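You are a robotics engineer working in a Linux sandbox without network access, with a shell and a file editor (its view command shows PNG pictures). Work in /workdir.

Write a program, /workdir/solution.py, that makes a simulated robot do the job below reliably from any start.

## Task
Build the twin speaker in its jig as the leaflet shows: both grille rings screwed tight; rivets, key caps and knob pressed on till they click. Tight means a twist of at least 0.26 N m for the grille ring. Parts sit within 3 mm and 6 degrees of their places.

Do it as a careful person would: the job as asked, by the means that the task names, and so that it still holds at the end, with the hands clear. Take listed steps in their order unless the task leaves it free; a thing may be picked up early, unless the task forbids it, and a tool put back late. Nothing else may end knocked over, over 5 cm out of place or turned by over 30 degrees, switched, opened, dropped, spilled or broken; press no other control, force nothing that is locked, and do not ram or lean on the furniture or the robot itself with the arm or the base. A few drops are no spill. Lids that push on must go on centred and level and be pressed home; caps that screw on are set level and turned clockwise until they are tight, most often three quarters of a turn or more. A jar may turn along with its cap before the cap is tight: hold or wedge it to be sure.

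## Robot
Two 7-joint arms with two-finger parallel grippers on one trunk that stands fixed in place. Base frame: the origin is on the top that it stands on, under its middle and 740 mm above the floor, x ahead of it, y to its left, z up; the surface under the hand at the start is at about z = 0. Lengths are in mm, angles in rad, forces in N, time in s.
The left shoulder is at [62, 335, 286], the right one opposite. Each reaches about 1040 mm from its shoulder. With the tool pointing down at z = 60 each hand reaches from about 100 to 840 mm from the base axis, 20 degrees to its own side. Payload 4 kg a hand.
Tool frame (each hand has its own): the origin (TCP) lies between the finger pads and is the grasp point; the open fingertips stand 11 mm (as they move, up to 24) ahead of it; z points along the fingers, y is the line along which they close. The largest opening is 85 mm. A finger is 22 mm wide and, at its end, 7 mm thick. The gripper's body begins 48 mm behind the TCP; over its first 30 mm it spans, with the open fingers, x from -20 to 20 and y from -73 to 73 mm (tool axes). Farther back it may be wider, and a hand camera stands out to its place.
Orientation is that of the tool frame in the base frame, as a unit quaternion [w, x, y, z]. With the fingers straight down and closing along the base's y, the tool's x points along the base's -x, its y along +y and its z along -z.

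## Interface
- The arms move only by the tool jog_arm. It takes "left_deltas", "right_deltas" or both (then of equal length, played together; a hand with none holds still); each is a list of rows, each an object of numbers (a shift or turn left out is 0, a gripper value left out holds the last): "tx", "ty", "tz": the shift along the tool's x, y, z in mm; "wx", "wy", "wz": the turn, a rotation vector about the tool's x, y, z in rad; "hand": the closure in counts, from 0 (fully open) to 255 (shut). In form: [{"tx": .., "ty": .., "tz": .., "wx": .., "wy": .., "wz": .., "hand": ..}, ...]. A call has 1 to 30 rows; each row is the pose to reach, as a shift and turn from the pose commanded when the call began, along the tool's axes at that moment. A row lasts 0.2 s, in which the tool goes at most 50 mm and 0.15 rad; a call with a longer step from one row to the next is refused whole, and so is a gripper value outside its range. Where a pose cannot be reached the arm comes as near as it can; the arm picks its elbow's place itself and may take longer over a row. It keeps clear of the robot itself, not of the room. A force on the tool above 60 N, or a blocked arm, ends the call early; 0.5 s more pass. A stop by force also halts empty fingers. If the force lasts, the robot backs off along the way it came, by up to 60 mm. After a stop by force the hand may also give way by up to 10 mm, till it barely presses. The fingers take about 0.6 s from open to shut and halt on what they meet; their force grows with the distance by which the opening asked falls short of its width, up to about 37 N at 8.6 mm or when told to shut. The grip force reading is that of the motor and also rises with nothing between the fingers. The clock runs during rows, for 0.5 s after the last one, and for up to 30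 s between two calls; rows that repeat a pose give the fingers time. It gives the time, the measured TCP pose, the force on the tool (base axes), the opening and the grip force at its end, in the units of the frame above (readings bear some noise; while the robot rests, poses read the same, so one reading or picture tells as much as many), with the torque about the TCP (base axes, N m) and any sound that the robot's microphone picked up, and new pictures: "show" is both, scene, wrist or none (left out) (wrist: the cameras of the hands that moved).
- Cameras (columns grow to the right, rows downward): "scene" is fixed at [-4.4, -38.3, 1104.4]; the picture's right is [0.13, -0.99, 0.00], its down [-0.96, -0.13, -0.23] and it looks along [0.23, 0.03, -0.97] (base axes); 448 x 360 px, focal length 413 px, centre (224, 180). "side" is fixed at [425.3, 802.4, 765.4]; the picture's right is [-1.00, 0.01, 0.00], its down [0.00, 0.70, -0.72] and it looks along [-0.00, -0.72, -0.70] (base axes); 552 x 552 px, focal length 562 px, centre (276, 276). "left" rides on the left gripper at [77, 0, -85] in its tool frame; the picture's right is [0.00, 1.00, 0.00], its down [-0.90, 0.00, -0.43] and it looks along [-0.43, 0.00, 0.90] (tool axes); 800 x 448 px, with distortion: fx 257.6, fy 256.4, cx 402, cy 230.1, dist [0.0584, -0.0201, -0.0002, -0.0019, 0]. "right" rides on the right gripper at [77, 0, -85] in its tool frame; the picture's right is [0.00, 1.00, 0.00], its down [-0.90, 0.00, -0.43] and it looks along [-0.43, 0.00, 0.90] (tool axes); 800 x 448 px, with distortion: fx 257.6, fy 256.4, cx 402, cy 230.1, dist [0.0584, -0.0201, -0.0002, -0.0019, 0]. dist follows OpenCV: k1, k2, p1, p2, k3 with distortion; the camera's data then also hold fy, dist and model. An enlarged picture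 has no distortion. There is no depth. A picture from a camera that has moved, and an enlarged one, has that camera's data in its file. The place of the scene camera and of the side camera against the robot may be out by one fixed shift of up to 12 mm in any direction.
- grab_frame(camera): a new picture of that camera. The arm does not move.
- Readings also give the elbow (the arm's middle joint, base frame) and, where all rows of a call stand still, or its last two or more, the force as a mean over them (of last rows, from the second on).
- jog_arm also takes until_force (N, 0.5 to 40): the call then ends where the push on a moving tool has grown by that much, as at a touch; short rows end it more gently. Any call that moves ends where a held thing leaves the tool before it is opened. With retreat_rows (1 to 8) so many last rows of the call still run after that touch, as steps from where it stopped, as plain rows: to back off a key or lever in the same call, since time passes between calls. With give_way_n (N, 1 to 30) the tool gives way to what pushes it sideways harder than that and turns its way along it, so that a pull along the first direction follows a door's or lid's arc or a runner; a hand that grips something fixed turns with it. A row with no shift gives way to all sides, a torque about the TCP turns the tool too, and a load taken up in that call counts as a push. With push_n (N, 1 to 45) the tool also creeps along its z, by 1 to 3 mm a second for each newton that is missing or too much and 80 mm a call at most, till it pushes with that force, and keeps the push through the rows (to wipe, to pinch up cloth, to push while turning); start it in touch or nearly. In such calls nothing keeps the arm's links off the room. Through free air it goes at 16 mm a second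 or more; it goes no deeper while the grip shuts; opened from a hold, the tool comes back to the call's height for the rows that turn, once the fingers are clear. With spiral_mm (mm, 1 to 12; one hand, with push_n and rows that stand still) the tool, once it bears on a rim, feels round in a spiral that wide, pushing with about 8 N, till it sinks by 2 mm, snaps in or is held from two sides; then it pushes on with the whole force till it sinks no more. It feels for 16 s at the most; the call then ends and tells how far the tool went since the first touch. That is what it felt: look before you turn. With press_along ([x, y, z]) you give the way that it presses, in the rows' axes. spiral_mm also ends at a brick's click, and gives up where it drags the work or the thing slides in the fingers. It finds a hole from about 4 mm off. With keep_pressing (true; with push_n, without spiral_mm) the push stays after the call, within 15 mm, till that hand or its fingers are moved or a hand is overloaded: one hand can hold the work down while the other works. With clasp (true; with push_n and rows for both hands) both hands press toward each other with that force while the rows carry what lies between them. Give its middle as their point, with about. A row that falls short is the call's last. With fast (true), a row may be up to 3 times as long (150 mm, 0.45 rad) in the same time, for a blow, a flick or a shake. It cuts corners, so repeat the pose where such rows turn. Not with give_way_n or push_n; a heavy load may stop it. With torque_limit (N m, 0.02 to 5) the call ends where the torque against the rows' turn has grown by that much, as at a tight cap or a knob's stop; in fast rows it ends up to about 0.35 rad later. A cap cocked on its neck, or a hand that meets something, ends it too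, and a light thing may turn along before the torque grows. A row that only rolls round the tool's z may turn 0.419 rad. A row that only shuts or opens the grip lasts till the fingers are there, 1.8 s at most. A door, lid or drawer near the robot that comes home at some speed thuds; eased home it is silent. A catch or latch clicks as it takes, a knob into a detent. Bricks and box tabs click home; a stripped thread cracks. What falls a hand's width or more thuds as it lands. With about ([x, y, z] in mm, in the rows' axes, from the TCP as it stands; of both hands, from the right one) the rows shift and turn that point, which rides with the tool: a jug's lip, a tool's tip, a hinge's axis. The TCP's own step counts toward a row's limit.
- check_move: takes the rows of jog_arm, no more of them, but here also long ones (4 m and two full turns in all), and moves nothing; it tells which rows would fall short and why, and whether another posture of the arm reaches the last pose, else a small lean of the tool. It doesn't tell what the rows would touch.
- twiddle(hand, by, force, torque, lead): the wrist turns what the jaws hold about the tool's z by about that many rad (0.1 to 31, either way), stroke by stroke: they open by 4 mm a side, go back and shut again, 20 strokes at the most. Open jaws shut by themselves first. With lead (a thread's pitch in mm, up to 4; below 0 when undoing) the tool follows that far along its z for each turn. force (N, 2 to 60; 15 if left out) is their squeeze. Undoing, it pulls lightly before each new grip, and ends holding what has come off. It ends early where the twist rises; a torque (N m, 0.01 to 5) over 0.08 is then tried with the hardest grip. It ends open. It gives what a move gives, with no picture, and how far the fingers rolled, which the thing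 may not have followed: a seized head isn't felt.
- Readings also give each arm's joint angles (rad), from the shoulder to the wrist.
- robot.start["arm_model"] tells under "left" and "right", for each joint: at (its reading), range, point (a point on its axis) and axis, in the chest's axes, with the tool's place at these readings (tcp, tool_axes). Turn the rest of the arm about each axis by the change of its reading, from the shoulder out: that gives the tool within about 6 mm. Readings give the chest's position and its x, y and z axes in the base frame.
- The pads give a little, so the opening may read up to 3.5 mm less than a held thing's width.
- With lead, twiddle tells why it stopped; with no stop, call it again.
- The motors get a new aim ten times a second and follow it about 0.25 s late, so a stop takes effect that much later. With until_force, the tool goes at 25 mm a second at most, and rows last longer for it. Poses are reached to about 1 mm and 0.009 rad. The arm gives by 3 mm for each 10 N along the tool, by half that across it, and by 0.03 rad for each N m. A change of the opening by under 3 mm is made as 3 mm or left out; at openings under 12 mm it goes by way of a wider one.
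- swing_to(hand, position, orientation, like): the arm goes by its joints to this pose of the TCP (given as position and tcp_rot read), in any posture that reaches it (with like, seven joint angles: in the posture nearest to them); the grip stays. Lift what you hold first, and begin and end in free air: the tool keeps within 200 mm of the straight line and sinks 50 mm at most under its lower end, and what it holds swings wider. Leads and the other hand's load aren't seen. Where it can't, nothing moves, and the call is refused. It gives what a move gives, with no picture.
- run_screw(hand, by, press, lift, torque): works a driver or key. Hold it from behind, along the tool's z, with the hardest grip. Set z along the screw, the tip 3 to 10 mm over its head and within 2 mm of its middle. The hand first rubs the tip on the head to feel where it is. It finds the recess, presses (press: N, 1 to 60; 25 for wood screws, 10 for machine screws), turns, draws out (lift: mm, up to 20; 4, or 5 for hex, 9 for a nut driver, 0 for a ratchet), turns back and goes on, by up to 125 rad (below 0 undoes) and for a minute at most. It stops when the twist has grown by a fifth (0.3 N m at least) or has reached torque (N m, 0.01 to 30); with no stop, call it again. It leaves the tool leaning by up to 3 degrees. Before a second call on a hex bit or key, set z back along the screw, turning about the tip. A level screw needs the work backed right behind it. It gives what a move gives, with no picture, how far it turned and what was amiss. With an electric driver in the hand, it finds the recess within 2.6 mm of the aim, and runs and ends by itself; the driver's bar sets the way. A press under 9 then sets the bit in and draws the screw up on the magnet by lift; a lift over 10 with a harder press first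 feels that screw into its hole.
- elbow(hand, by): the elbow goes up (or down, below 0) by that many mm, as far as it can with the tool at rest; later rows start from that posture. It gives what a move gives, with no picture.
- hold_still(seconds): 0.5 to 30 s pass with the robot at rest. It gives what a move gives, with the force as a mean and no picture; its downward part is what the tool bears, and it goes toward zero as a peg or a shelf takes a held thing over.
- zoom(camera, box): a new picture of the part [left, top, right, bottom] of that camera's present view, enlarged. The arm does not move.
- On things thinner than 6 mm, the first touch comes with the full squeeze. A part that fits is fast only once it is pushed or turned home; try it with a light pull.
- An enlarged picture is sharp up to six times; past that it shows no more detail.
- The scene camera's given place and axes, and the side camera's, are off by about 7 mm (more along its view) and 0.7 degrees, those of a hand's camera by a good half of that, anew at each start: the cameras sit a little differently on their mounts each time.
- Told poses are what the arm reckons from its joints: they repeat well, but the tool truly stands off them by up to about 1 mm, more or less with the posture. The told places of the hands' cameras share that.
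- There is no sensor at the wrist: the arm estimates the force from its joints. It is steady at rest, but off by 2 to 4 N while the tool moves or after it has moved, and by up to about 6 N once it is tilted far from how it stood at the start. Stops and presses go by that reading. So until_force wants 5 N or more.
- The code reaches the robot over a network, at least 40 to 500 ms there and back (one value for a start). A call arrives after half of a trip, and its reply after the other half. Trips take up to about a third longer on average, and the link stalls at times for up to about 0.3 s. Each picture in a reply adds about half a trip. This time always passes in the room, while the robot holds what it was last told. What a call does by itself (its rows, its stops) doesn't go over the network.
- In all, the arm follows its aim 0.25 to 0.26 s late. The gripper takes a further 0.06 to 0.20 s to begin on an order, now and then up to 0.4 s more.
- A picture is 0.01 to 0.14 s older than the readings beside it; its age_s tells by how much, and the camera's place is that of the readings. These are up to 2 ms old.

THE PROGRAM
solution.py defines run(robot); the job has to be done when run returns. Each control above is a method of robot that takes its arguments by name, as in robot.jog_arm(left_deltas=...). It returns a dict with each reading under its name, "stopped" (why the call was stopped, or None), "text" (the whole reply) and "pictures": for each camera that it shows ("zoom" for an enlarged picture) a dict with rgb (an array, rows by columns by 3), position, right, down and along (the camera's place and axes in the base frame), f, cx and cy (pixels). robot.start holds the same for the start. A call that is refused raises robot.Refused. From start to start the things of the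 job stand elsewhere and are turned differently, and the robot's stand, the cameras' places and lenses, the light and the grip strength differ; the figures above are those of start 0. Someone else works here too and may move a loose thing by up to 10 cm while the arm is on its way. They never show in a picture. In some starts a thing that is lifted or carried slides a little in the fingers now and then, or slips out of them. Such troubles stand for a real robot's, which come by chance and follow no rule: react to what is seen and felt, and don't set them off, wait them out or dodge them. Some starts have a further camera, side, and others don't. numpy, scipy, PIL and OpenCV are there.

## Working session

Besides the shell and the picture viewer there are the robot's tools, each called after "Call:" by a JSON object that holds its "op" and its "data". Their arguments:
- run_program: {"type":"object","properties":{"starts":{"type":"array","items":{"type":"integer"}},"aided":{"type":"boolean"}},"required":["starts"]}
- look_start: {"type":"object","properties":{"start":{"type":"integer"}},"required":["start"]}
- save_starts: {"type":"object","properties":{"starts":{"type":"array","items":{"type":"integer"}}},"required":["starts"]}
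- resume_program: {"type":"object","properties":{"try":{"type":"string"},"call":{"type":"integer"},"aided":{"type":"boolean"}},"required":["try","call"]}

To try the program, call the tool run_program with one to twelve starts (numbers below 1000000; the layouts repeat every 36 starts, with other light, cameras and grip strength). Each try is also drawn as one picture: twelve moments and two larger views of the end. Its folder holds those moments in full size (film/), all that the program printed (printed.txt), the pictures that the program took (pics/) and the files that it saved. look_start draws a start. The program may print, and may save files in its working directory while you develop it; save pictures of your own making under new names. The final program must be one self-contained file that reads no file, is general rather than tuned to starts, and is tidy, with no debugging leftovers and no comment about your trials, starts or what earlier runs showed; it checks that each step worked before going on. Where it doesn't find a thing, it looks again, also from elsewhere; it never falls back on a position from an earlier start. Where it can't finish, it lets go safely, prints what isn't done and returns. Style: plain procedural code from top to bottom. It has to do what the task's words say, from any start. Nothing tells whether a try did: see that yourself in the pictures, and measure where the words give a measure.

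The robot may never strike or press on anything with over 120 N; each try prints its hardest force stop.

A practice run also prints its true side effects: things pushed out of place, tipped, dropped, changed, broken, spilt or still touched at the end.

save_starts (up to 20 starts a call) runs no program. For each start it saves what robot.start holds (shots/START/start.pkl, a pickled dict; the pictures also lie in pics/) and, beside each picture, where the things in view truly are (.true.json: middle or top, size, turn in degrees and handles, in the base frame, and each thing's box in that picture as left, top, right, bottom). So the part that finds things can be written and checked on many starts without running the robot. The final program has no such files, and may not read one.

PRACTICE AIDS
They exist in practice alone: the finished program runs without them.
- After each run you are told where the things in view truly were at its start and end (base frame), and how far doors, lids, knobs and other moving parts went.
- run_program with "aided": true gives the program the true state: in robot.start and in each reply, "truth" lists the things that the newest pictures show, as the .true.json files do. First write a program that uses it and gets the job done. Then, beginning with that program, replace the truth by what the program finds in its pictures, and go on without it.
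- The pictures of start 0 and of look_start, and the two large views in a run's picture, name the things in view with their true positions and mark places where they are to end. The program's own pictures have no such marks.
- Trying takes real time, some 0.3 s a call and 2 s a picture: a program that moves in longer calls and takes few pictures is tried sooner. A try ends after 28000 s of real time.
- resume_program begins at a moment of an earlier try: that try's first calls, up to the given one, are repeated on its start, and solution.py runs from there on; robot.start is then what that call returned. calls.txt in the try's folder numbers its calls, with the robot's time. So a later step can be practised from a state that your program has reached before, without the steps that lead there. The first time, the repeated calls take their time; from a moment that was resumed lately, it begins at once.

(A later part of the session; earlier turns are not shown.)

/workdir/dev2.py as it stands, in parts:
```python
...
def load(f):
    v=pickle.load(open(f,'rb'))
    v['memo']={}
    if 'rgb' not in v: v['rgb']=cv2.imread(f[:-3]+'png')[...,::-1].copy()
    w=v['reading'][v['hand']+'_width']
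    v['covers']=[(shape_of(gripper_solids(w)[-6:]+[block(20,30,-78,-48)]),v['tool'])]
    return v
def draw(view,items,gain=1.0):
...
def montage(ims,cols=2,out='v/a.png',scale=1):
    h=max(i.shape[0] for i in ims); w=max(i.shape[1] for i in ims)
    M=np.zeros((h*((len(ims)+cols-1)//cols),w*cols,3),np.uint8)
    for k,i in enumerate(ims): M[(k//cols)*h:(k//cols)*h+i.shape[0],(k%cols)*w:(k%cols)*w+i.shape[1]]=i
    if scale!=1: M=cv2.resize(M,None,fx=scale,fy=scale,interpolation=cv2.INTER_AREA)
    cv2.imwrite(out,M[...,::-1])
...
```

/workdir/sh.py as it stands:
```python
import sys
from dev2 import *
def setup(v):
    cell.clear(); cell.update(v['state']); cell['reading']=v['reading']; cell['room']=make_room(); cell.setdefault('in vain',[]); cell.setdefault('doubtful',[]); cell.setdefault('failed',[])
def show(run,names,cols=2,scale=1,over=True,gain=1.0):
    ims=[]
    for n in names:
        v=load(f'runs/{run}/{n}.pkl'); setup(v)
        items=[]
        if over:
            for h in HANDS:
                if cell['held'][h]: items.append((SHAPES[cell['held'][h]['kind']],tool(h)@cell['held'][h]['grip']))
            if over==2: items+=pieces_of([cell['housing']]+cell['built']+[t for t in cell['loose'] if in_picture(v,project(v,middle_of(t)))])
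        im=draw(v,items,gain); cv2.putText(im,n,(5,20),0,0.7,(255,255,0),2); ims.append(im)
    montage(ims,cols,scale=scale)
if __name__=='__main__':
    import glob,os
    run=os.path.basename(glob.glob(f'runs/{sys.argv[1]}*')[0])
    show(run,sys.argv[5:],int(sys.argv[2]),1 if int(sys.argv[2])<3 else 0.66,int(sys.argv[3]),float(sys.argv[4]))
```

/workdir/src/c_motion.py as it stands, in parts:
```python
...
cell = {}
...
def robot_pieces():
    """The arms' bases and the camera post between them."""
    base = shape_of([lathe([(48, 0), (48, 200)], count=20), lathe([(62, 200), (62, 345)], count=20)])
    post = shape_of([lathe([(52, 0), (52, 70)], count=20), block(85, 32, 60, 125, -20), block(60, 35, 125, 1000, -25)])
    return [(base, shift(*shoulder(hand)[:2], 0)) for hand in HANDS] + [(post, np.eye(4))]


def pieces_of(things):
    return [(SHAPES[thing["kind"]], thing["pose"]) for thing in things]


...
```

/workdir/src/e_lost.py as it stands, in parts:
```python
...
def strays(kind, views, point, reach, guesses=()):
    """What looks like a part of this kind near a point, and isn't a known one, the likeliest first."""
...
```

```bash
cd /workdir; cat src/h_build.py src/i_job.py; cat build.sh final.sh
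```

```text
# ---------------------------------------------------------------- building in

# Where to aim, along the tool's x and y, in one try after another.
AIMS = [(0, 0), (0, 0), (-1.1, 0), (1.1, 0), (0, 1.1), (0, -1.1), (-2.2, 0), (2.2, 0)]


def built(kind):
    return next(thing for thing in [cell["housing"]] + cell["built"] if thing["kind"] == kind)


def place_of(step):
    return built(step[1])["pose"] @ step[2]


def covering(thing):
    """What may hide a thing that is built in."""
    return pieces_of(t for t in [cell["housing"]] + cell["built"] if t is not thing)


def locate(hand, step):
    """See afresh, past the held part, where its place is. All that is built goes with the thing that it goes on."""
    kind, base = step[0], built(step[1])
    shape = SHAPES[base["kind"]]
    held = (SHAPES[kind], tool(hand) @ cell["held"][hand]["grip"])
    view = look(hand, [place_of(step)[:3, 3], apply(tool(hand), [60, 0, 40])], 45, [held])
    keep(f'base{len(cell["built"])}', view)  #DBG
    views = [dict(view, covers=view["covers"] + covering(base))]
    turned = [base["pose"] @ turn(Z * yaw) for yaw in np.arange(-4, 5) * 0.007]
    fits = [refine(shape, start, views, [1, 1, 0.7, 0, 0, 0.006], reaches, 1200) for start, reaches in
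            ((base["pose"], (7, 5, 4, 3, 2, 2)), (ranked(shape, turned, views, 2.4, 0.4)[0][1], (3, 2, 2)))]
    pose, found = fits[int(fits[1][1] > fits[0][1] + 0.12)]
    log('locate', base['kind'], np.array([f[1] for f in fits]), (inverse(base['pose']) @ pose)[:3, 3], round(1e3 * rotvec(inverse(base['pose']) @ pose)[2], 1), pose[:3, 3])  #DBG
    if found > 0.55:
        change = pose @ inverse(base["pose"])
        for thing in [cell["housing"]] + cell["built"]:
            thing["pose"] = flat_pose(*apply(change, thing["pose"][:3, 3]), yaw_of(change @ thing["pose"]))
    if kind in GUIDES:
        start = search(GUIDES[kind], [place_of(step)], view, 2.5, 0.5)
        place, found = refine(GUIDES[kind], start, [view], [1, 1, 0, 0, 0, 0], (3, 2, 2))
        log('peg', round(found, 2), place[:3, 3] - place_of(step)[:3, 3])  #DBG
        if found > 0.68:
            return place
    return place_of(step)


def lower(hand, step, twin, height):
    """Bring the part down on its place, and give that place. While it lands too high, feel round for the way in,
    or lift it, look again and try beside that. None where it won't go down."""
    cell["heard"] = ""
    for aim in AIMS:
        if not fit_held(hand):
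            return None
        place = locate(hand, step)
        goal = place @ twin @ inverse(cell["held"][hand]["grip"]) @ shift(*aim, 0)
        feel_down(hand, goal, height - 9)
        for _ in range(2):
            if step[0] in PUSH_FITS and holding(hand) and 4 < tool(hand)[2, 3] - goal[2, 3] < 14:
                log('spiral from', tool(hand)[2, 3] - goal[2, 3])  #DBG
                move(hand, cell["aim"][hand], rests=4, push_n=9, spiral_mm=2)
        log('touch', step[0], aim, (inverse(goal) @ tool(hand))[:3, 3], 1e3 * rotvec(inverse(goal) @ tool(hand))); brief(hand)  #DBG
        if not holding(hand):
            return None
        if tool(hand)[2, 3] - goal[2, 3] < 4:
            return place
        move(hand, raised(tool(hand), goal[2, 3] + height - tool(hand)[2, 3]), pace=5)
    return None


def push(hand, forces):
    """Push with one force after another till a part clicks. Tells whether one has."""
    for force in forces:
        if "snap" not in cell["heard"]:
            move(hand, cell["aim"][hand], rests=7, push_n=force)
            log('push', force); brief(hand)  #DBG
    return "snap" in cell["heard"]


def press_on_top(hand, thing):
    """Press a part home with the tips of the shut fingers. Tells whether it clicks."""
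    set_fingers(hand, 0)
    top = apply(thing["pose"], 2 * middle_in(thing["kind"]))
    goal = pose_of(tool(hand)[:3, :3], top + tip_of(0) * Z)
    clicked = feel_down(hand, goal, 12) and push(hand, (14, 20, 27, 35))
    log('on top', (inverse(goal) @ tool(hand))[:3, 3])  #DBG
    move(hand, raised(tool(hand), 30), pace=10)
    set_fingers(hand, 40)
    return clicked


def seated(hand, thing):
    """Whether a part that has been let go shows in its place, at a first look or at a second from higher up."""
    shape = SHAPES[thing["kind"]]
    for rise in (0, 30):
        if rise:
            move(hand, raised(tool(hand), rise), rests=10)
        view = look(hand, points_of(thing), 12, covering(thing))
        keep(f'seat{len(cell["built"])}', view)  #DBG
        pose, found = refine(shape, thing["pose"], [view], [1.5, 1.5, 1.2, 0.015, 0.015, 0.02 * bool(LOOKS[thing["kind"]][4])],
                             (12, 9, 6, 4, 3, 2, 2))
        off = np.linalg.norm(apply(pose, shape["points"]) - points_of(thing), axis=1).max()
        log('SEAT', thing['kind'], round(found, 2), round(off, 2), (inverse(thing['pose']) @ pose)[:3, 3], 1e3 * rotvec(inverse(thing['pose']) @ pose))  #DBG
        if found > 0.6 and off < 3.3:
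            return True
    return False


def twist(hand, ring, by):
    """Turn a ring on its collar, stroke by stroke. Tells whether the twist rose to the tightening torque."""
    grip = building_grips("grille ring")[0][0]
    move(hand, flat_pose(*ring["pose"][:3, 3], yaw_of(tool(hand) @ inverse(grip))) @ grip, 70, pace=4, until_force=9)
    torque = {"torque": TIGHTENING_TORQUE} if by > 0 else {}
    reading = note(hand, cell["robot"].twiddle(hand=hand, by=by, force=40, lead=THREAD_PITCH * np.sign(by), **torque))
    brief(hand)  #DBG
    set_fingers(hand, 70)
    move(hand, raised(tool(hand), 40), pace=10)
    return "rose to the torque" in reading["text"]


def tighten(hand, ring):
    """Screw a ring tight and see that it went down. One that didn't is undone again."""
    tight = any(twist(hand, ring, 14.0) for _ in range(3))
    ring["pose"] = raised(ring["pose"], -THREAD_DEPTH)
    if tight and seated(hand, ring):
        return True
    twist(hand, ring, -14.0)
    return False


def build_in(hand, step):
    """Put the held part in its place and make it fast. Tells whether it is."""
    kind, held = step[0], cell["held"][hand]
    cost, pose = placing_pose(hand, kind, place_of(step), inverse(held["grip"]), held["width"])
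    twin = inverse(place_of(step)) @ pose @ held["grip"]
    height = {"speaker driver": 35, "grille ring": 32, "knob": 30}.get(kind, 25)
    log('place', kind, hand, round(cost, 1))  #DBG
    if kind == "push rivet":
        # Go round the open collars, which a rivet could fall into.
        travel(hand, pose_of(pose[:3, :3], apply(cell["housing"]["pose"], [110, 165 * np.sign(step[2][1, 3]), 105])))
    place = lower(hand, step, twin, height) if cost < np.inf and holding(hand) and travel(hand, raised(pose, height)) else None
    if place is None:
        if holding(hand):
            cell["failed"].append(pose)
        return False
    thing = {"kind": kind, "pose": place}
    clicked = kind in PUSH_FITS and push(hand, (12, 18))
    let_go(hand, 6)
    if kind in PUSH_FITS:
        fast = clicked or press_on_top(hand, thing)
        seated(hand, thing)  #DBG
    else:
        fast = seated(hand, thing) and (kind != "grille ring" or tighten(hand, thing))
    if not fast:
        lose_track(thing)
        return False
    cell["built"].append(thing)
    return True


# ---------------------------------------------------------------- the job

# Points under each hand's camera (x, y on its own side) and the camera's height, for a first and a second look round.
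ROUNDS = [([(330, 330), (600, 330), (560, 60), (330, 60)], 430),
          ([(260, 200), (400, 450), (560, 450), (520, 200), (450, -20), (280, 20)], 380)]


def make_room():
    """The robot's own parts, and the walls along the far and the right edge of the table."""
    if "housing" not in cell:
        return robot_pieces()
    walls = shape_of([block(50, 900, 0, 900, 540, 0), block(900, 50, 0, 900, 0, -800)])
    return robot_pieces() + [(walls, shift(*cell["housing"]["pose"][:2, 3], 0))]


def begin(robot):
    start = robot.start
    cell.clear()
    cell.update(robot=robot, reading=start, mount=dict.fromkeys(HANDS, MOUNT), samples=dict.fromkeys(HANDS, 1),
                held=dict.fromkeys(HANDS), fixed=[], built=[], loose=[], failed=[], heard="", gain={}, table=[(0, -700), (760, 700)])
    cell["shoulder"] = {hand: np.array(start["arm_model"][hand]["point"][0]) * [1, 1, 0] + start["chest position"] for hand in HANDS}
    cell["in vain"], cell["doubtful"] = [], []
    cell["lens"] = {hand: dict(start["pictures"][hand], rgb=None) for hand in HANDS}
    cell["aim"] = {hand: tool(hand) for hand in HANDS}
    cell["room"] = make_room()
    for hand in HANDS:
        move(hand, raised(tool(hand), max(345 - tool(hand)[2, 3], 0)))
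        follow(hand, [rest_pose(hand)])


def get_bearings():
    """Find the housing, learn the cameras' places from it, and find all else. Tells whether the housing was found."""
    views = []
    for hand in HANDS:
        for places, height in ROUNDS:
            views += survey_views(hand, places, height)
            cell["gain"][hand] = white_balance([view for view in views if view["hand"] == hand])
            cell["fixed"] = cell["fixed"] or [thing for thing in find_kind("housing", views, cell["room"])[:1] if thing["score"] > 0.3]
            if cell["fixed"]:
                break
        else:
            return False
        housing = cell["housing"] = cell["fixed"][0]
        housing["pose"] = flat_pose(*housing["pose"][:3, 3], wrap(yaw_of(housing["pose"]), np.pi))
        if not calibrate(hand):
            return False
        park(hand)
    for view in views:
        view["pose"] = view["tool"] @ cell["mount"][view["hand"]]
    [keep(f's{k}', v) for k, v in enumerate(views)]  #DBG
    x, y = housing["pose"][:2, 3]
    cell["table"], cell["room"] = [(0, y - 660), (x + 460, y + 660)], make_room()
    cell["fixed"] += [{"kind": "jig", "pose": housing["pose"]},
                      find_leaflet([view for view in views if view["pose"][0, 3] > 500], housing["pose"])]
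    if not sort_out(views):
        survey()
    return True


def survey():
    """Look the whole table over again, and from other places too while a part is missing."""
    views = []
    for places, height in ROUNDS:
        for hand in HANDS:
            park(other(hand))
            views += survey_views(hand, places, height)
        [keep(f'r{len(cell["built"])}_{k}', v) for k, v in enumerate(views)]  #DBG
        if sort_out(views):
            return


def make_sure(thing):
    lose_track(thing)
    find_again(thing["kind"], cell.pop("last seen"), 30)


def seek(kind):
    """Find a part that is missing: round where it was last, by a survey, and then patch by patch all over the table.
    A doubtful find is tried once the places near by have shown nothing better."""
    start = cell.pop("last seen", None)
    if start is not None:
        find_again(kind, start, 130)
    if not missing(kind):
        return
    before = [middle_of(thing) for thing in loose(kind)]
    survey()
    for thing in loose(kind):
        if all(np.linalg.norm(middle_of(thing) - middle) > 15 for middle in before):
            make_sure(thing)
            if missing(kind):
                cell["in vain"].append(middle_of(thing))
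    middle = cell["housing"]["pose"][:2, 3]
    tiles = [middle + (x, y) for x in (-170, 0, 170, 340) for y in np.arange(-3.5, 4) * 170]
    tiles.sort(key=lambda tile: np.linalg.norm(tile - middle) + (0 if start is None else np.linalg.norm(tile - start[:2])))
    for count, tile in enumerate(tiles):
        doubtful = [thing for thing in cell["doubtful"] if thing["kind"] == kind and promise(thing) > 0.55 - 0.008 * count]
        if missing(kind) and doubtful and count > 1:
            adopt(max(doubtful, key=promise))
        if missing(kind):
            find_again(kind, tile, 125)
    cell["doubtful"] = []


def put_away(hand):
    """Put what the hand still holds on a free spot of the table, upright if it can be."""
    if holding(hand):
        held = cell["held"][hand]
        for attitude in (np.eye(4), DOWN @ held["grip"])[held["kind"] == "push rivet":]:
            for spot in islice(places_for(hand, held["kind"], inverse(held["grip"]), held["width"], attitude), 0, 40, 13):
                set_down(hand, spot, sure=False)
                if not holding(hand):
                    return
        move(hand, raised(tool(hand), -tool(hand)[2, 3]), pace=10, until_force=8)
        lose_track({"kind": held["kind"], "pose": tool(hand) @ held["grip"]})
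        let_go(hand, 12)


def attempt(plan, step):
    """Take the part, and either move it or build it in. Tells whether it is built in."""
    hand, goal = plan["hand"], plan["thing"]["pose"] @ plan["grip"]
    if "way" in plan:
        drag(plan)
        cell["failed"].append(goal)
    elif not take(plan):
        cell["failed"].append(goal)
    elif "spot" in plan:
        set_down(hand, plan["spot"], plan["sure"])
    elif "hand_over" in plan:
        return hand_over(hand) and build_in(other(hand), step)
    else:
        return build_in(hand, step)
    return False


def do_step(step):
    """Build one part in. After a mishap, find the part and begin the step again. Tells whether it is done."""
    kind, searches = step[0], 0
    cell["failed"], cell["in vain"] = [], []
    for _ in range(14):
        if missing(kind):
            seek(kind)
        for thing in loose(kind):
            if not (standing(thing["pose"]) or "strayed" in thing):
                make_sure(thing)
        plan = plan_for(kind, place_of(step))
        log('PLAN', kind, plan and (plan['hand'], round(plan['cost'], 1), plan['grip'][:3, 2].round(2), plan['opening'], [k for k in ('spot', 'hand_over', 'way') if k in plan]))  #DBG
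        if plan is None:
            searches += 1
            if searches > 2:
                break
            cell["loose"] = [thing for thing in cell["loose"] if thing["kind"] != kind]
        elif attempt(plan, step):
            checkpoint(len(cell['built']))  #DBG
            return True
        for hand in HANDS:
            put_away(hand)
    return False


def work_through():
    for step in STEPS[len(cell["built"]):]:
        if not do_step(step):
            return


def run(robot):
    robot = Counted(robot)  #DBG
    try:
        begin(robot)
        if get_bearings():
            checkpoint(0)  #DBG
            work_through()
    except robot.Refused as refusal:
        print("The robot refused a move:", refusal)
    for hand in HANDS:
        try:
            put_away(hand)
            park(hand)
        except robot.Refused as refusal:
            print(f"The {hand} hand is not clear:", refusal)
    left = [step[0] for step in STEPS[len(cell["built"]):]]
    print("Not built in: " + ", ".join(left) if left else "The speaker is built.")
    log('END', left)  #DBG
#!/bin/bash
# build.sh x.py [checkpoint.pkl] : test build
cat src/*.py dbg.py > solution.py
if [ -n "$2" ]; then python3 -c "
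import base64,zlib,pickle,sys
b=open('$2','rb').read(); print('BLOB =',repr(base64.b64encode(zlib.compress(b)).decode())); print('resume at call',pickle.loads(b)[0],file=sys.stderr)" >> solution.py; fi
cat $1 >> solution.py
cd /tmp && python3 -c "exec(open('/workdir/solution.py').read())"
#!/bin/bash
cat src/*.py | grep -v '#DBG' > solution.py
cd /tmp && python3 -c "exec(open('/workdir/solution.py').read())"
```

```bash
cd /workdir; python3 lg.py 035_start104 '.' 640 790 170 2>/dev/null | head -70; ls runs/035_start104 runs/035_start104/film; cat lg.py; cat x8.py
```

```text
== runs/035_start104
640 look2 red key cap 1.0 [0.01 -0.16 -0.37] [377.81 -266.22 -0.37]
642 right [377.7, -266.0, 26.6] F [-0.6, -1.9, 1.2] T [0.21, 0.04, 0.08] w 13.2 27.3
643 place red key cap right 10.3
647 held 1.0 [0.1 0.12 -0.2] [0. 0. 0.]
648 locate amplifier board [0.79 0.88] [-0.65 0.48 -0.23] 1.1 [309.58 89.52 34.18]
648 peg 0.9 [-0.49 -0.1 0.]
650 touch red key cap (0, 0) [0.43 0.37 -1.88] [-5.76 -1.6 -4.65]
650 right [293.3, 107.6, 83.8] F [-0.1, -1.3, 0.9] T [0.02, 0.18, -0.03] w 13.2 27.7
651 >> jog_arm ['heard: snap'] {'heard': 'snap'}
651 push 12
651 right [293.0, 107.9, 82.7] F [-1.3, -3.0, 10.7] T [0.08, 0.01, 0.01] w 13.2 27.6
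654 SEAT red key cap 1.0 0.47 [0.09 -0.2 0.4] [0.51 0.21 -0.]
654 checkpoint 14
654 PLAN white key cap ('right', 14.7, array([0., 0., -1.]), 25.3, [])
658 look1 white key cap 0.97 [-0.85 -0.78 0.] 0.0
660 look2 white key cap 1.0 [0. 0.13 -0.27] [429.69 -368.54 -0.27]
662 right [429.8, -368.4, 27.0] F [-0.1, -1.8, -0.3] T [0.15, 0.06, 0.02] w 13.2 28.0
663 place white key cap right 11.9
666 LOST white key cap
666 right [293.2, 89.1, 106.9] F [0.5, -1.3, 0.4] T [0.01, 0.22, 0.06] w 4.8 23.9
666 find again white key cap [293.34 88.92 25.] 130
673 strays [([247.0, -37.0, 10.0], 1.37, 0.42), ([349.0, 181.0, 48.0], 1.24, 0.52), ([374.0, 122.0, 12.0], 1.38, 0.25), ([271.0, 2.0, 52.0], 1.58, 0.42), ([243.0, 28.0, 6
680 strays [([348.0, 176.0, 51.0], 1.4, 0.22), ([347.0, 190.0, 63.0], 0.62, 0.33), ([352.0, 186.0, 73.0], 1.39, 0.33), ([350.0, 179.0, 47.0], 1.24, 0.48)]
687 strays [([274.0, 2.0, 60.0], 1.57, 0.31), ([272.0, 4.0, 53.0], 1.12, 0.36), ([270.0, 7.0, 47.0], 1.57, 0.1), ([272.0, 3.0, 53.0], 1.45, 0.19)]
694 strays [([248.0, -44.0, 8.0], 1.6, 0.39), ([246.0, -44.0, 16.0], 1.6, 0.28), ([249.0, -38.0, 8.0], 0.91, 0.21), ([255.0, -32.0, 32.0], 1.06, 0.26), ([254.0, -43.0, 12
712 survey [('rack', [450.0, 6.0, 8.0], 0.81), ('yellow key cap', [503.0, -304.0, 6.0], 0.84), ('knob', [404.0, -52.0, 9.0], 0.88)]
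738 survey [('rack', [451.0, 5.0, 8.0], 0.99), ('yellow key cap', [504.0, -304.0, 6.0], 0.79), ('knob', [404.0, -52.0, 9.0], 0.91), ('white key cap', [5.0, 113.0, 6.0], 0
738 find again white key cap [5.4 113.04 25.] 30
751 strays [([5.0, 111.0, 7.0], 1.59, 0.98)]
760 strays [([5.0, 111.0, 7.0], 1.53, 0.83), ([5.0, 111.0, 7.0], 1.46, 0.86)]
760 PLAN white key cap None
777 survey [('rack', [451.0, 5.0, 8.0], 0.81), ('yellow key cap', [504.0, -304.0, 6.0], 0.84), ('knob', [404.0, -52.0, 9.0], 0.9)]
runs/035_start104:
base0.pkl
base0.png
base1.pkl
base1.png
base10.pkl
base10.png
base11.pkl
base11.png
base12.pkl
base12.png
base13.pkl
base13.png
base2.pkl
base2.png
base3.pkl
base3.png
base4.pkl
base4.png
base5.pkl
base5.png
base6.pkl
base6.png
base7.pkl
base7.png
base8.pkl
base8.png
base9.pkl
base9.png
calls.txt
cp_0.pkl
cp_1.pkl
cp_10.pkl
cp_11.pkl
cp_12.pkl
cp_13.pkl
cp_14.pkl
cp_2.pkl
cp_3.pkl
cp_4.pkl
cp_5.pkl
cp_6.pkl
cp_7.pkl
cp_8.pkl
cp_9.pkl
f0_0.pkl
f0_0.png
f0_0_2.pkl
f0_0_2.png
f0_1.pkl
f0_1.png
f0_1_2.pkl
f0_1_2.png
f0_2.pkl
f0_2.png
f0_2_2.pkl
f0_2_2.png
f14_0.pkl
f14_0.png
f14_0_10.pkl
f14_0_10.png
f14_0_2.pkl
f14_0_2.png
f14_0_3.pkl
f14_0_3.png
f14_0_4.pkl
f14_0_4.png
f14_0_5.pkl
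f14_0_5.png
f14_0_6.pkl
f14_0_6.png
f14_0_7.pkl
f14_0_7.png
f14_0_8.pkl
f14_0_8.png
f14_0_9.pkl
f14_0_9.png
f14_1.pkl
f14_1.png
f14_1_10.pkl
f14_1_10.png
f14_1_2.pkl
f14_1_2.png
f14_1_3.pkl
f14_1_3.png
f14_1_4.pkl
f14_1_4.png
f14_1_5.pkl
f14_1_5.png
f14_1_6.pkl
f14_1_6.png
f14_1_7.pkl
f14_1_7.png
f14_1_8.pkl
f14_1_8.png
f14_1_9.pkl
f14_1_9.png
f14_2.pkl
f14_2.png
f14_2_2.pkl
f14_2_2.png
f14_2_3.pkl
f14_2_3.png
f14_2_4.pkl
f14_2_4.png
f14_2_5.pkl
f14_2_5.png
f14_2_6.pkl
f14_2_6.png
f14_2_7.pkl
f14_2_7.png
f14_2_8.pkl
f14_2_8.png
f14_2_9.pkl
f14_2_9.png
f2_0.pkl
f2_0.png
f2_0_2.pkl
f2_0_2.png
f2_0_3.pkl
f2_0_3.png
f2_0_4.pkl
f2_0_4.png
f2_0_5.pkl
f2_0_5.png
f2_0_6.pkl
f2_0_6.png
f2_0_7.pkl
f2_0_7.png
f2_1.pkl
f2_1.png
f2_1_2.pkl
f2_1_2.png
f2_1_3.pkl
f2_1_3.png
f2_1_4.pkl
f2_1_4.png
f2_1_5.pkl
f2_1_5.png
f2_1_6.pkl
f2_1_6.png
f2_1_7.pkl
f2_1_7.png
f2_2.pkl
f2_2.png
f2_2_2.pkl
f2_2_2.png
f2_2_3.pkl
f2_2_3.png
f2_2_4.pkl
f2_2_4.png
f2_2_5.pkl
f2_2_5.png
f2_2_6.pkl
f2_2_6.png
f2_2_7.pkl
f2_2_7.png
f7_0.pkl
f7_0.png
f7_0_2.pkl
f7_0_2.png
f7_1.pkl
f7_1.png
f7_1_2.pkl
f7_1_2.png
f7_2.pkl
f7_2.png
f7_2_2.pkl
f7_2_2.png
f8_0.pkl
f8_0.png
f8_0_2.pkl
f8_0_2.png
f8_0_3.pkl
f8_0_3.png
f8_0_4.pkl
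f8_0_4.png
f8_0_5.pkl
f8_0_5.png
f8_1.pkl
f8_1.png
f8_1_2.pkl
f8_1_2.png
f8_1_3.pkl
f8_1_3.png
f8_1_4.pkl
f8_1_4.png
f8_1_5.pkl
f8_1_5.png
f8_2.pkl
f8_2.png
f8_2_2.pkl
f8_2_2.png
f8_2_3.pkl
f8_2_3.png
f8_2_4.pkl
f8_2_4.png
f8_2_5.pkl
f8_2_5.png
film
film.png
held0.pkl
held0.png
held1.pkl
held1.png
held10.pkl
held10.png
held10_2.pkl
held10_2.png
held11.pkl
held11.png
held12.pkl
held12.png
held13.pkl
held13.png
held1_2.pkl
held1_2.png
held2.pkl
held2.png
held3.pkl
held3.png
held4.pkl
held4.png
held5.pkl
held5.png
held5_2.pkl
held5_2.png
held6.pkl
held6.png
held6_2.pkl
held6_2.png
held7.pkl
held7.png
held7_2.pkl
held7_2.png
held8.pkl
held8.png
held8_2.pkl
held8_2.png
held9.pkl
held9.png
log.txt
pics
printed.txt
r14_0.pkl
r14_0.png
r14_0_2.pkl
r14_0_2.png
r14_0_3.pkl
r14_0_3.png
r14_0_4.pkl
r14_0_4.png
r14_0_5.pkl
r14_0_5.png
r14_0_6.pkl
r14_0_6.png
r14_1.pkl
r14_1.png
r14_10.pkl
r14_10.png
r14_10_2.pkl
r14_10_2.png
r14_10_3.pkl
r14_10_3.png
r14_11.pkl
r14_11.png
r14_11_2.pkl
r14_11_2.png
r14_11_3.pkl
r14_11_3.png
r14_12.pkl
r14_12.png
r14_12_2.pkl
r14_12_2.png
r14_12_3.pkl
r14_12_3.png
r14_13.pkl
r14_13.png
r14_13_2.pkl
r14_13_2.png
r14_13_3.pkl
r14_13_3.png
r14_14.pkl
r14_14.png
r14_14_2.pkl
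r14_14_2.png
r14_14_3.pkl
r14_14_3.png
r14_15.pkl
r14_15.png
r14_15_2.pkl
r14_15_2.png
r14_15_3.pkl
r14_15_3.png
r14_16.pkl
r14_16.png
r14_16_2.pkl
r14_16_2.png
r14_16_3.pkl
r14_16_3.png
r14_17.pkl
r14_17.png
r14_17_2.pkl
r14_17_2.png
r14_17_3.pkl
r14_17_3.png
r14_18.pkl
r14_18.png
r14_18_2.pkl
r14_18_2.png
r14_18_3.pkl
r14_18_3.png
r14_19.pkl
r14_19.png
r14_19_2.pkl
r14_19_2.png
r14_19_3.pkl
r14_19_3.png
r14_1_2.pkl
r14_1_2.png
r14_1_3.pkl
r14_1_3.png
r14_1_4.pkl
r14_1_4.png
r14_1_5.pkl
r14_1_5.png
r14_1_6.pkl
r14_1_6.png
r14_2.pkl
r14_2.png
r14_2_2.pkl
r14_2_2.png
r14_2_3.pkl
r14_2_3.png
r14_2_4.pkl
r14_2_4.png
r14_2_5.pkl
r14_2_5.png
r14_2_6.pkl
r14_2_6.png
r14_3.pkl
r14_3.png
r14_3_2.pkl
r14_3_2.png
r14_3_3.pkl
r14_3_3.png
r14_3_4.pkl
r14_3_4.png
r14_3_5.pkl
r14_3_5.png
r14_3_6.pkl
r14_3_6.png
r14_4.pkl
r14_4.png
r14_4_2.pkl
r14_4_2.png
r14_4_3.pkl
r14_4_3.png
r14_4_4.pkl
r14_4_4.png
r14_4_5.pkl
r14_4_5.png
r14_4_6.pkl
r14_4_6.png
r14_5.pkl
r14_5.png
r14_5_2.pkl
r14_5_2.png
r14_5_3.pkl
r14_5_3.png
r14_5_4.pkl
r14_5_4.png
r14_5_5.pkl
r14_5_5.png
r14_5_6.pkl
r14_5_6.png
r14_6.pkl
r14_6.png
r14_6_2.pkl
r14_6_2.png
r14_6_3.pkl
r14_6_3.png
r14_6_4.pkl
r14_6_4.png
r14_6_5.pkl
r14_6_5.png
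r14_6_6.pkl
r14_6_6.png
r14_7.pkl
r14_7.png
r14_7_2.pkl
r14_7_2.png
r14_7_3.pkl
r14_7_3.png
r14_7_4.pkl
r14_7_4.png
r14_7_5.pkl
r14_7_5.png
r14_7_6.pkl
r14_7_6.png
r14_8.pkl
r14_8.png
r14_8_2.pkl
r14_8_2.png
r14_8_3.pkl
r14_8_3.png
r14_9.pkl
r14_9.png
r14_9_2.pkl
r14_9_2.png
r14_9_3.pkl
r14_9_3.png
r2_0.pkl
r2_0.png
r2_0_2.pkl
r2_0_2.png
r2_1.pkl
r2_1.png
r2_10.pkl
r2_10.png
r2_11.pkl
r2_11.png
r2_12.pkl
r2_12.png
r2_13.pkl
r2_13.png
r2_14.pkl
r2_14.png
r2_15.pkl
r2_15.png
r2_16.pkl
r2_16.png
r2_17.pkl
r2_17.png
r2_18.pkl
r2_18.png
r2_19.pkl
r2_19.png
r2_1_2.pkl
r2_1_2.png
r2_2.pkl
r2_2.png
r2_2_2.pkl
r2_2_2.png
r2_3.pkl
r2_3.png
r2_3_2.pkl
r2_3_2.png
r2_4.pkl
r2_4.png
r2_4_2.pkl
r2_4_2.png
r2_5.pkl
r2_5.png
r2_5_2.pkl
r2_5_2.png
r2_6.pkl
r2_6.png
r2_6_2.pkl
r2_6_2.png
r2_7.pkl
r2_7.png
r2_7_2.pkl
r2_7_2.png
r2_8.pkl
r2_8.png
r2_9.pkl
r2_9.png
r8_0.pkl
r8_0.png
r8_1.pkl
r8_1.png
r8_2.pkl
r8_2.png
r8_3.pkl
r8_3.png
r8_4.pkl
r8_4.png
r8_5.pkl
r8_5.png
r8_6.pkl
r8_6.png
r8_7.pkl
r8_7.png
s0.pkl
s0.png
s1.pkl
s1.png
s2.pkl
s2.png
s3.pkl
s3.png
s4.pkl
s4.png
s5.pkl
s5.png
s6.pkl
s6.png
s7.pkl
s7.png
seat0.pkl
seat0.png
seat1.pkl
seat1.png
seat10.pkl
seat10.png
seat11.pkl
seat11.png
seat11_2.pkl
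seat11_2.png
seat12.pkl
seat12.png
seat12_2.pkl
seat12_2.png
seat13.pkl
seat13.png
seat2.pkl
seat2.png
seat3.pkl
seat3.png
seat4.pkl
seat4.png
seat5.pkl
seat5.png
seat6.pkl
seat6.png
seat7.pkl
seat7.png
seat8.pkl
seat8.png
seat9.pkl
seat9.png
solution.py
take0a.pkl
take0a.png
take0a_2.pkl
take0a_2.png
take0b.pkl
take0b.png
take0b_2.pkl
take0b_2.png
take10a.pkl
take10a.png
take10a_2.pkl
take10a_2.png
take10b.pkl
take10b.png
take10b_2.pkl
take10b_2.png
take11a.pkl
take11a.png
take11b.pkl
take11b.png
take12a.pkl
take12a.png
take12b.pkl
take12b.png
take13a.pkl
take13a.png
take13b.pkl
take13b.png
take14a.pkl
take14a.png
take14b.pkl
take14b.png
take1a.pkl
take1a.png
take1a_2.pkl
take1a_2.png
take1b.pkl
take1b.png
take1b_2.pkl
take1b_2.png
take2a.pkl
take2a.png
take2a_2.pkl
take2a_2.png
take2a_3.pkl
take2a_3.png
take2b.pkl
take2b.png
take2b_2.pkl
take2b_2.png
take2b_3.pkl
take2b_3.png
take3a.pkl
take3a.png
take3b.pkl
take3b.png
take4a.pkl
take4a.png
take4b.pkl
take4b.png
take5a.pkl
take5a.png
take5b.pkl
take5b.png
take6a.pkl
take6a.png
take6b.pkl
take6b.png
take7a.pkl
take7a.png
take7a_2.pkl
take7a_2.png
take7b.pkl
take7b.png
take7b_2.pkl
take7b_2.png
take8a.pkl
take8a.png
take8a_2.pkl
take8a_2.png
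take8a_3.pkl
take8a_3.png
take8b.pkl
take8b.png
take8b_2.pkl
take8b_2.png
take8b_3.pkl
take8b_3.png
take9a.pkl
take9a.png
take9b.pkl
take9b.png

runs/035_start104/film:
00_0s.png
01_65s.png
02_130s.png
03_202s.png
04_325s.png
05_562s.png
06_882s.png
07_1167s.png
08_1446s.png
09_1688s.png
10_2083s.png
11_2521s.png
import sys,glob,re
run,pat=sys.argv[1],(sys.argv[2] if len(sys.argv)>2 else '.')
lo,hi=(int(sys.argv[3]),int(sys.argv[4])) if len(sys.argv)>4 else (0,99999)
for d in sorted(glob.glob(f'runs/{run}*')):
    print('==',d)
    for l in open(d+'/log.txt'):
        m=re.match(r'\[\d+ #(\d+)\] *',l)
        if not m: print(l.rstrip()[:200]); continue
        if lo<=int(m[1])<=hi and re.search(pat,l):
            l=m[1]+' '+l[m.end():].rstrip()
            l=re.sub(r' +',' ',l).replace('[ ','[').replace(' ]',']').replace('the commanded pose is now the measured one','')
            if 'UNTIL' in l and 'heard' not in l: continue
            print(l[:int(sys.argv[5]) if len(sys.argv)>5 else 210])
def run(robot):
    restore(robot, BLOB)
    cell['aim'] = {h: tool(h) for h in HANDS}; cell['held'] = dict.fromkeys(HANDS)
    kind = STEPS[len(cell['built'])][0]
    cell['loose'] = [t for t in cell['loose'] if t['kind'] != kind]
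    cell['last seen'] = np.array(AT, float)
    do_step(STEPS[len(cell['built'])])
    for hand in HANDS: put_away(hand); park(hand)
```

```bash
cd /workdir; cat t36.py; cat t46.py | head -40; cat dbg.py | head -70
```

```text
import sys
from sh import *
import dev2; dev2.log=lambda *a:0
from multiprocessing import Pool
kind=sys.argv[1]; n=[s[0] for s in STEPS].index(kind); v=load(f'runs/030_start30/take{n}a.pkl')
def put(hand,T):
    x,y,z,w=Rotation.from_matrix(T[:3,:3]).as_quat(); cell['reading'][hand+'_tcp_rot']=[w,x,y,z]; cell['reading'][hand+'_position']=T[:3,3].tolist()
kind=sys.argv[1]
def one(a):
    x,y=a; setup(v); cell['loose']=[]; cell['failed']=[]
    for h in HANDS: put(h,rest_pose(h))
    if clearance(np.array([[x,y,5.]]),solids_of(known_pieces()),100)<radius_of(kind)+5: return '  # '
    t={'kind':kind,'pose':flat_pose(x,y,0,-1.34+np.pi/2) if kind!='push rivet' else shift(x,y,23)@DOWN}; cell['loose']=[t]
    step=next(s for s in STEPS if s[0]==kind); place=place_of(step)
    p=plan_for(kind,place)
    n=max(len(vantages_round(h,np.array([x,y,10.]),210)) for h in HANDS)
    if p is None: return '  - '
    r=route_to(p['hand'],raised(t['pose']@p['grip'],70+LOOKS[kind][2]/2))
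    return ' '+p['hand'][0]+('s' if 'spot' in p else 'h' if 'hand_over' in p else 'd')+('?' if r is None else '!' if n<3 else ' ')
if __name__=='__main__':
    ys=np.arange(560,-561,-56); xs=[int(a) for a in sys.argv[2].split(',')]
    print('    ',''.join(f'{y:4d}' for y in ys))
    with Pool(2) as p:
        for x in xs: print(f'{x:4d}',''.join(p.map(one,[(x,y) for y in ys])),flush=True)
from sh import *
import time
def log(*a): print(*a)
for f in ('case3.pkl','case2.pkl'):
    th,c=pickle.load(open(f,'rb')); cell.clear(); cell.update(c); cell['failed']=[]
    th=[t for t in cell['loose'] if np.allclose(t['pose'],th['pose'])][0]
    t0=time.time(); print([w.round() for w in slides(th,solids_of(known_pieces(th)))[:6]],time.time()-t0)
    p=dragging_plan(th); print(p and (p['hand'],p['cost'],p['way'],(th['pose']@p['grip']).round(2)),time.time()-t0)
    p=plan_for(th['kind'],place_of(STEPS[len(cell['built'])])); print(p and [(k,v) for k,v in p.items() if k not in ('thing','grip','spot')],time.time()-t0)


import pickle, time, base64, zlib
LOG = open('log.txt', 'w', buffering=1)
np.set_printoptions(precision=2, suppress=True, linewidth=170, legacy='1.25')
def log(*a): print(f"[{cell['reading']['clock']:.0f} #{CALLS[0]}]", *a, file=LOG)
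CALLS = [0]
KEPT = {}
def keep(name, view):
    KEPT[name] = KEPT.get(name, 0) + 1
    name += '' if KEPT[name] == 1 else f'_{KEPT[name]}'
    ok, png = cv2.imencode('.png', view['rgb'][..., ::-1])
    pickle.dump({k: v for k, v in view.items() if k in ('hand','tool','pose','f','fy','cx','cy','dist')} | {'reading': {k: v for k, v in cell['reading'].items() if k not in ('pictures', 'truth')}, 'state': state()}, open(name + '.pkl', 'wb'))
    open(name + '.png', 'wb').write(png.tobytes())
def state():
    return {k: v for k, v in cell.items() if k not in ('robot', 'reading', 'room')}
def checkpoint(name):
    pickle.dump((CALLS[0], state()), open(f'cp_{name}.pkl', 'wb')); log('checkpoint', name)
def brief(h):
    r = cell['reading']
    log(' ', h, r[h+'_position'], 'F', r[h+'_contact_force'], 'T', r[h+'_torque'], 'w', r[h+'_width'], r[h+'_finger_force'])
def extra(r):
    return [l for l in r['text'].split('\n') if not l.startswith(('clock', 'left_', 'right_', 'chest', 'left joints', 'right joints')) and l.strip()]
class Counted:
    def __init__(self, robot): self.r = robot; self.start = robot.start; self.Refused = robot.Refused
    def __getattr__(self, name):
        def call(**kw):
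            CALLS[0] += 1
            try: r = getattr(self.r, name)(**kw)
            except self.Refused as e:
                CALLS[0] -= 1; log('REFUSED', name, e); raise
            if name not in ('zoom', 'grab_frame', 'check_move') and (r['stopped'] or extra(r)): log('   >>', name, [e.replace('the force on the tool changed by as much as was asked; the commanded pose now lies on the row\'s line, as far along as the tool got', 'UNTIL') for e in extra(r)], {k: r[k] for k in r if not k.startswith(('left','right','chest','stopped')) and k not in ('text','pictures','clock','truth')} or '')
            return r
        return call
def restore(robot, blob):
    n, st = pickle.loads(zlib.decompress(base64.b64decode(blob)))
    CALLS[0] = n
    cell.clear(); cell.update(st); cell.update(robot=Counted(robot), reading=robot.start); cell['room'] = make_room(); cell.setdefault('doubtful', [])
```

View /workdir/runs/035_start104/film.png

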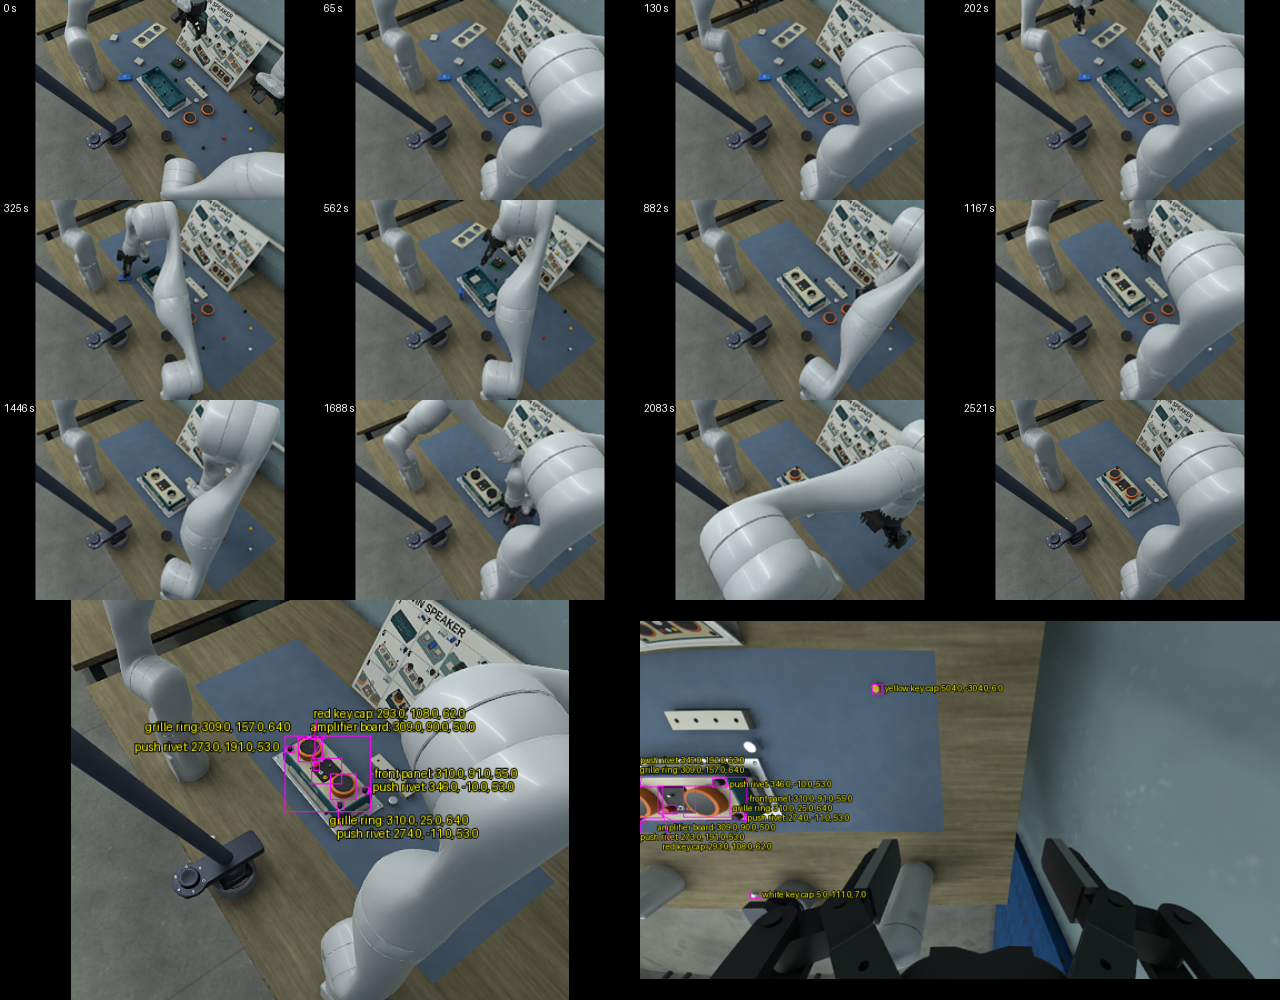

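```bash
cd /workdir; cat sh.py | head -30; cat > t47.py <<'E'
from sh import *
import time
def log(*a): print(*a)
import glob
v=load('runs/035_start104/r14_0_3.pkl'); setup(v)
print([(t['kind'],t['pose'].round(2)[:3]) for t in cell['loose'] if 'white' in t['kind']])
for f in sorted(glob.glob('runs/035_start104/[fr]14_0*.pkl')):
    s=pickle.load(open(f,'rb'))['state']
    print(f,[(t['pose'].round(2)[:3].tolist()) for t in s['loose'] if 'white' in t['kind']])
print(cell['shoulder'])
E
python3 t47.py
```

```text
import sys
from dev2 import *
def setup(v):
    cell.clear(); cell.update(v['state']); cell['reading']=v['reading']; cell['room']=make_room(); cell.setdefault('in vain',[]); cell.setdefault('doubtful',[]); cell.setdefault('failed',[])
def show(run,names,cols=2,scale=1,over=True,gain=1.0):
    ims=[]
    for n in names:
        v=load(f'runs/{run}/{n}.pkl'); setup(v)
        items=[]
        if over:
            for h in HANDS:
                if cell['held'][h]: items.append((SHAPES[cell['held'][h]['kind']],tool(h)@cell['held'][h]['grip']))
            if over==2: items+=pieces_of([cell['housing']]+cell['built']+[t for t in cell['loose'] if in_picture(v,project(v,middle_of(t)))])
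        im=draw(v,items,gain); cv2.putText(im,n,(5,20),0,0.7,(255,255,0),2); ims.append(im)
    montage(ims,cols,scale=scale)
if __name__=='__main__':
    import glob,os
    run=os.path.basename(glob.glob(f'runs/{sys.argv[1]}*')[0])
    show(run,sys.argv[5:],int(sys.argv[2]),1 if int(sys.argv[2])<3 else 0.66,int(sys.argv[3]),float(sys.argv[4]))
[]
runs/035_start104/f14_0.pkl []
runs/035_start104/f14_0_10.pkl []
runs/035_start104/f14_0_2.pkl []
runs/035_start104/f14_0_3.pkl []
runs/035_start104/f14_0_4.pkl []
runs/035_start104/f14_0_5.pkl []
runs/035_start104/f14_0_6.pkl []
runs/035_start104/f14_0_7.pkl []
runs/035_start104/f14_0_8.pkl []
runs/035_start104/f14_0_9.pkl []
runs/035_start104/r14_0.pkl []
runs/035_start104/r14_0_2.pkl []
runs/035_start104/r14_0_3.pkl []
runs/035_start104/r14_0_4.pkl []
runs/035_start104/r14_0_5.pkl []
runs/035_start104/r14_0_6.pkl []
{'left': array([ 60. , 330.1, 285.7]), 'right': array([  60. , -329.9,  285.7])}
```

```bash
cd /workdir; cat dev2.py | head -20; cat > t47.py <<'E'
from sh import *
import dev2; dev2.log=lambda *a:0
import time
vs=[load(f'runs/035_start104/f14_{k}_6.pkl') for k in range(3)]
setup(vs[0])
th=strays('white key cap',vs,np.array([5,111,25.]),8)
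for t in th[:2]: print(t['score'],t['pose'].round(2))
t=th[0]; cell['loose'].append(t)
pickle.dump((t,dict(cell)),open('case104.pkl','wb'))
ims=[draw(v,pieces_of([t])+robot_pieces(),1.0) for v in vs]; montage(ims,3,scale=0.66)
E
python3 t47.py
```

```text
import pickle,glob,sys,time,json
for f in sorted(glob.glob('src/*.py')): exec(compile(open(f).read(),f,'exec'))
np.set_printoptions(precision=2,suppress=True,linewidth=170)
def load(f):
    v=pickle.load(open(f,'rb'))
    v['memo']={}
    if 'rgb' not in v: v['rgb']=cv2.imread(f[:-3]+'png')[...,::-1].copy()
    w=v['reading'][v['hand']+'_width']
    v['covers']=[(shape_of(gripper_solids(w)[-6:]+[block(20,30,-78,-48)]),v['tool'])]
    return v
def draw(view,items,gain=1.0):
    im=np.clip(view['rgb']*float(gain),0,255).astype(np.uint8).copy()
    for shape,pose in items:
        P,N,_=edge_points(shape,pose,view,900)
        if len(P)==0: continue
        uv=project(view,apply(pose,P)); gap,cl=nearest_edges(view,uv,N,2)
        for (u,v),g,c in zip(uv,gap,cl):
            im[int(round(v)),int(round(u))]=(0,255,0) if abs(g)<2 and c>.15 else (255,0,0)
    return im
def montage(ims,cols=2,out='v/a.png',scale=1):
0.8339552238805971 [[  0.04   0.56   0.83   0.22]
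 [ -0.02   0.83  -0.56 114.32]
 [ -1.     0.01   0.04   6.52]
 [  0.     0.     0.     1.  ]]
```

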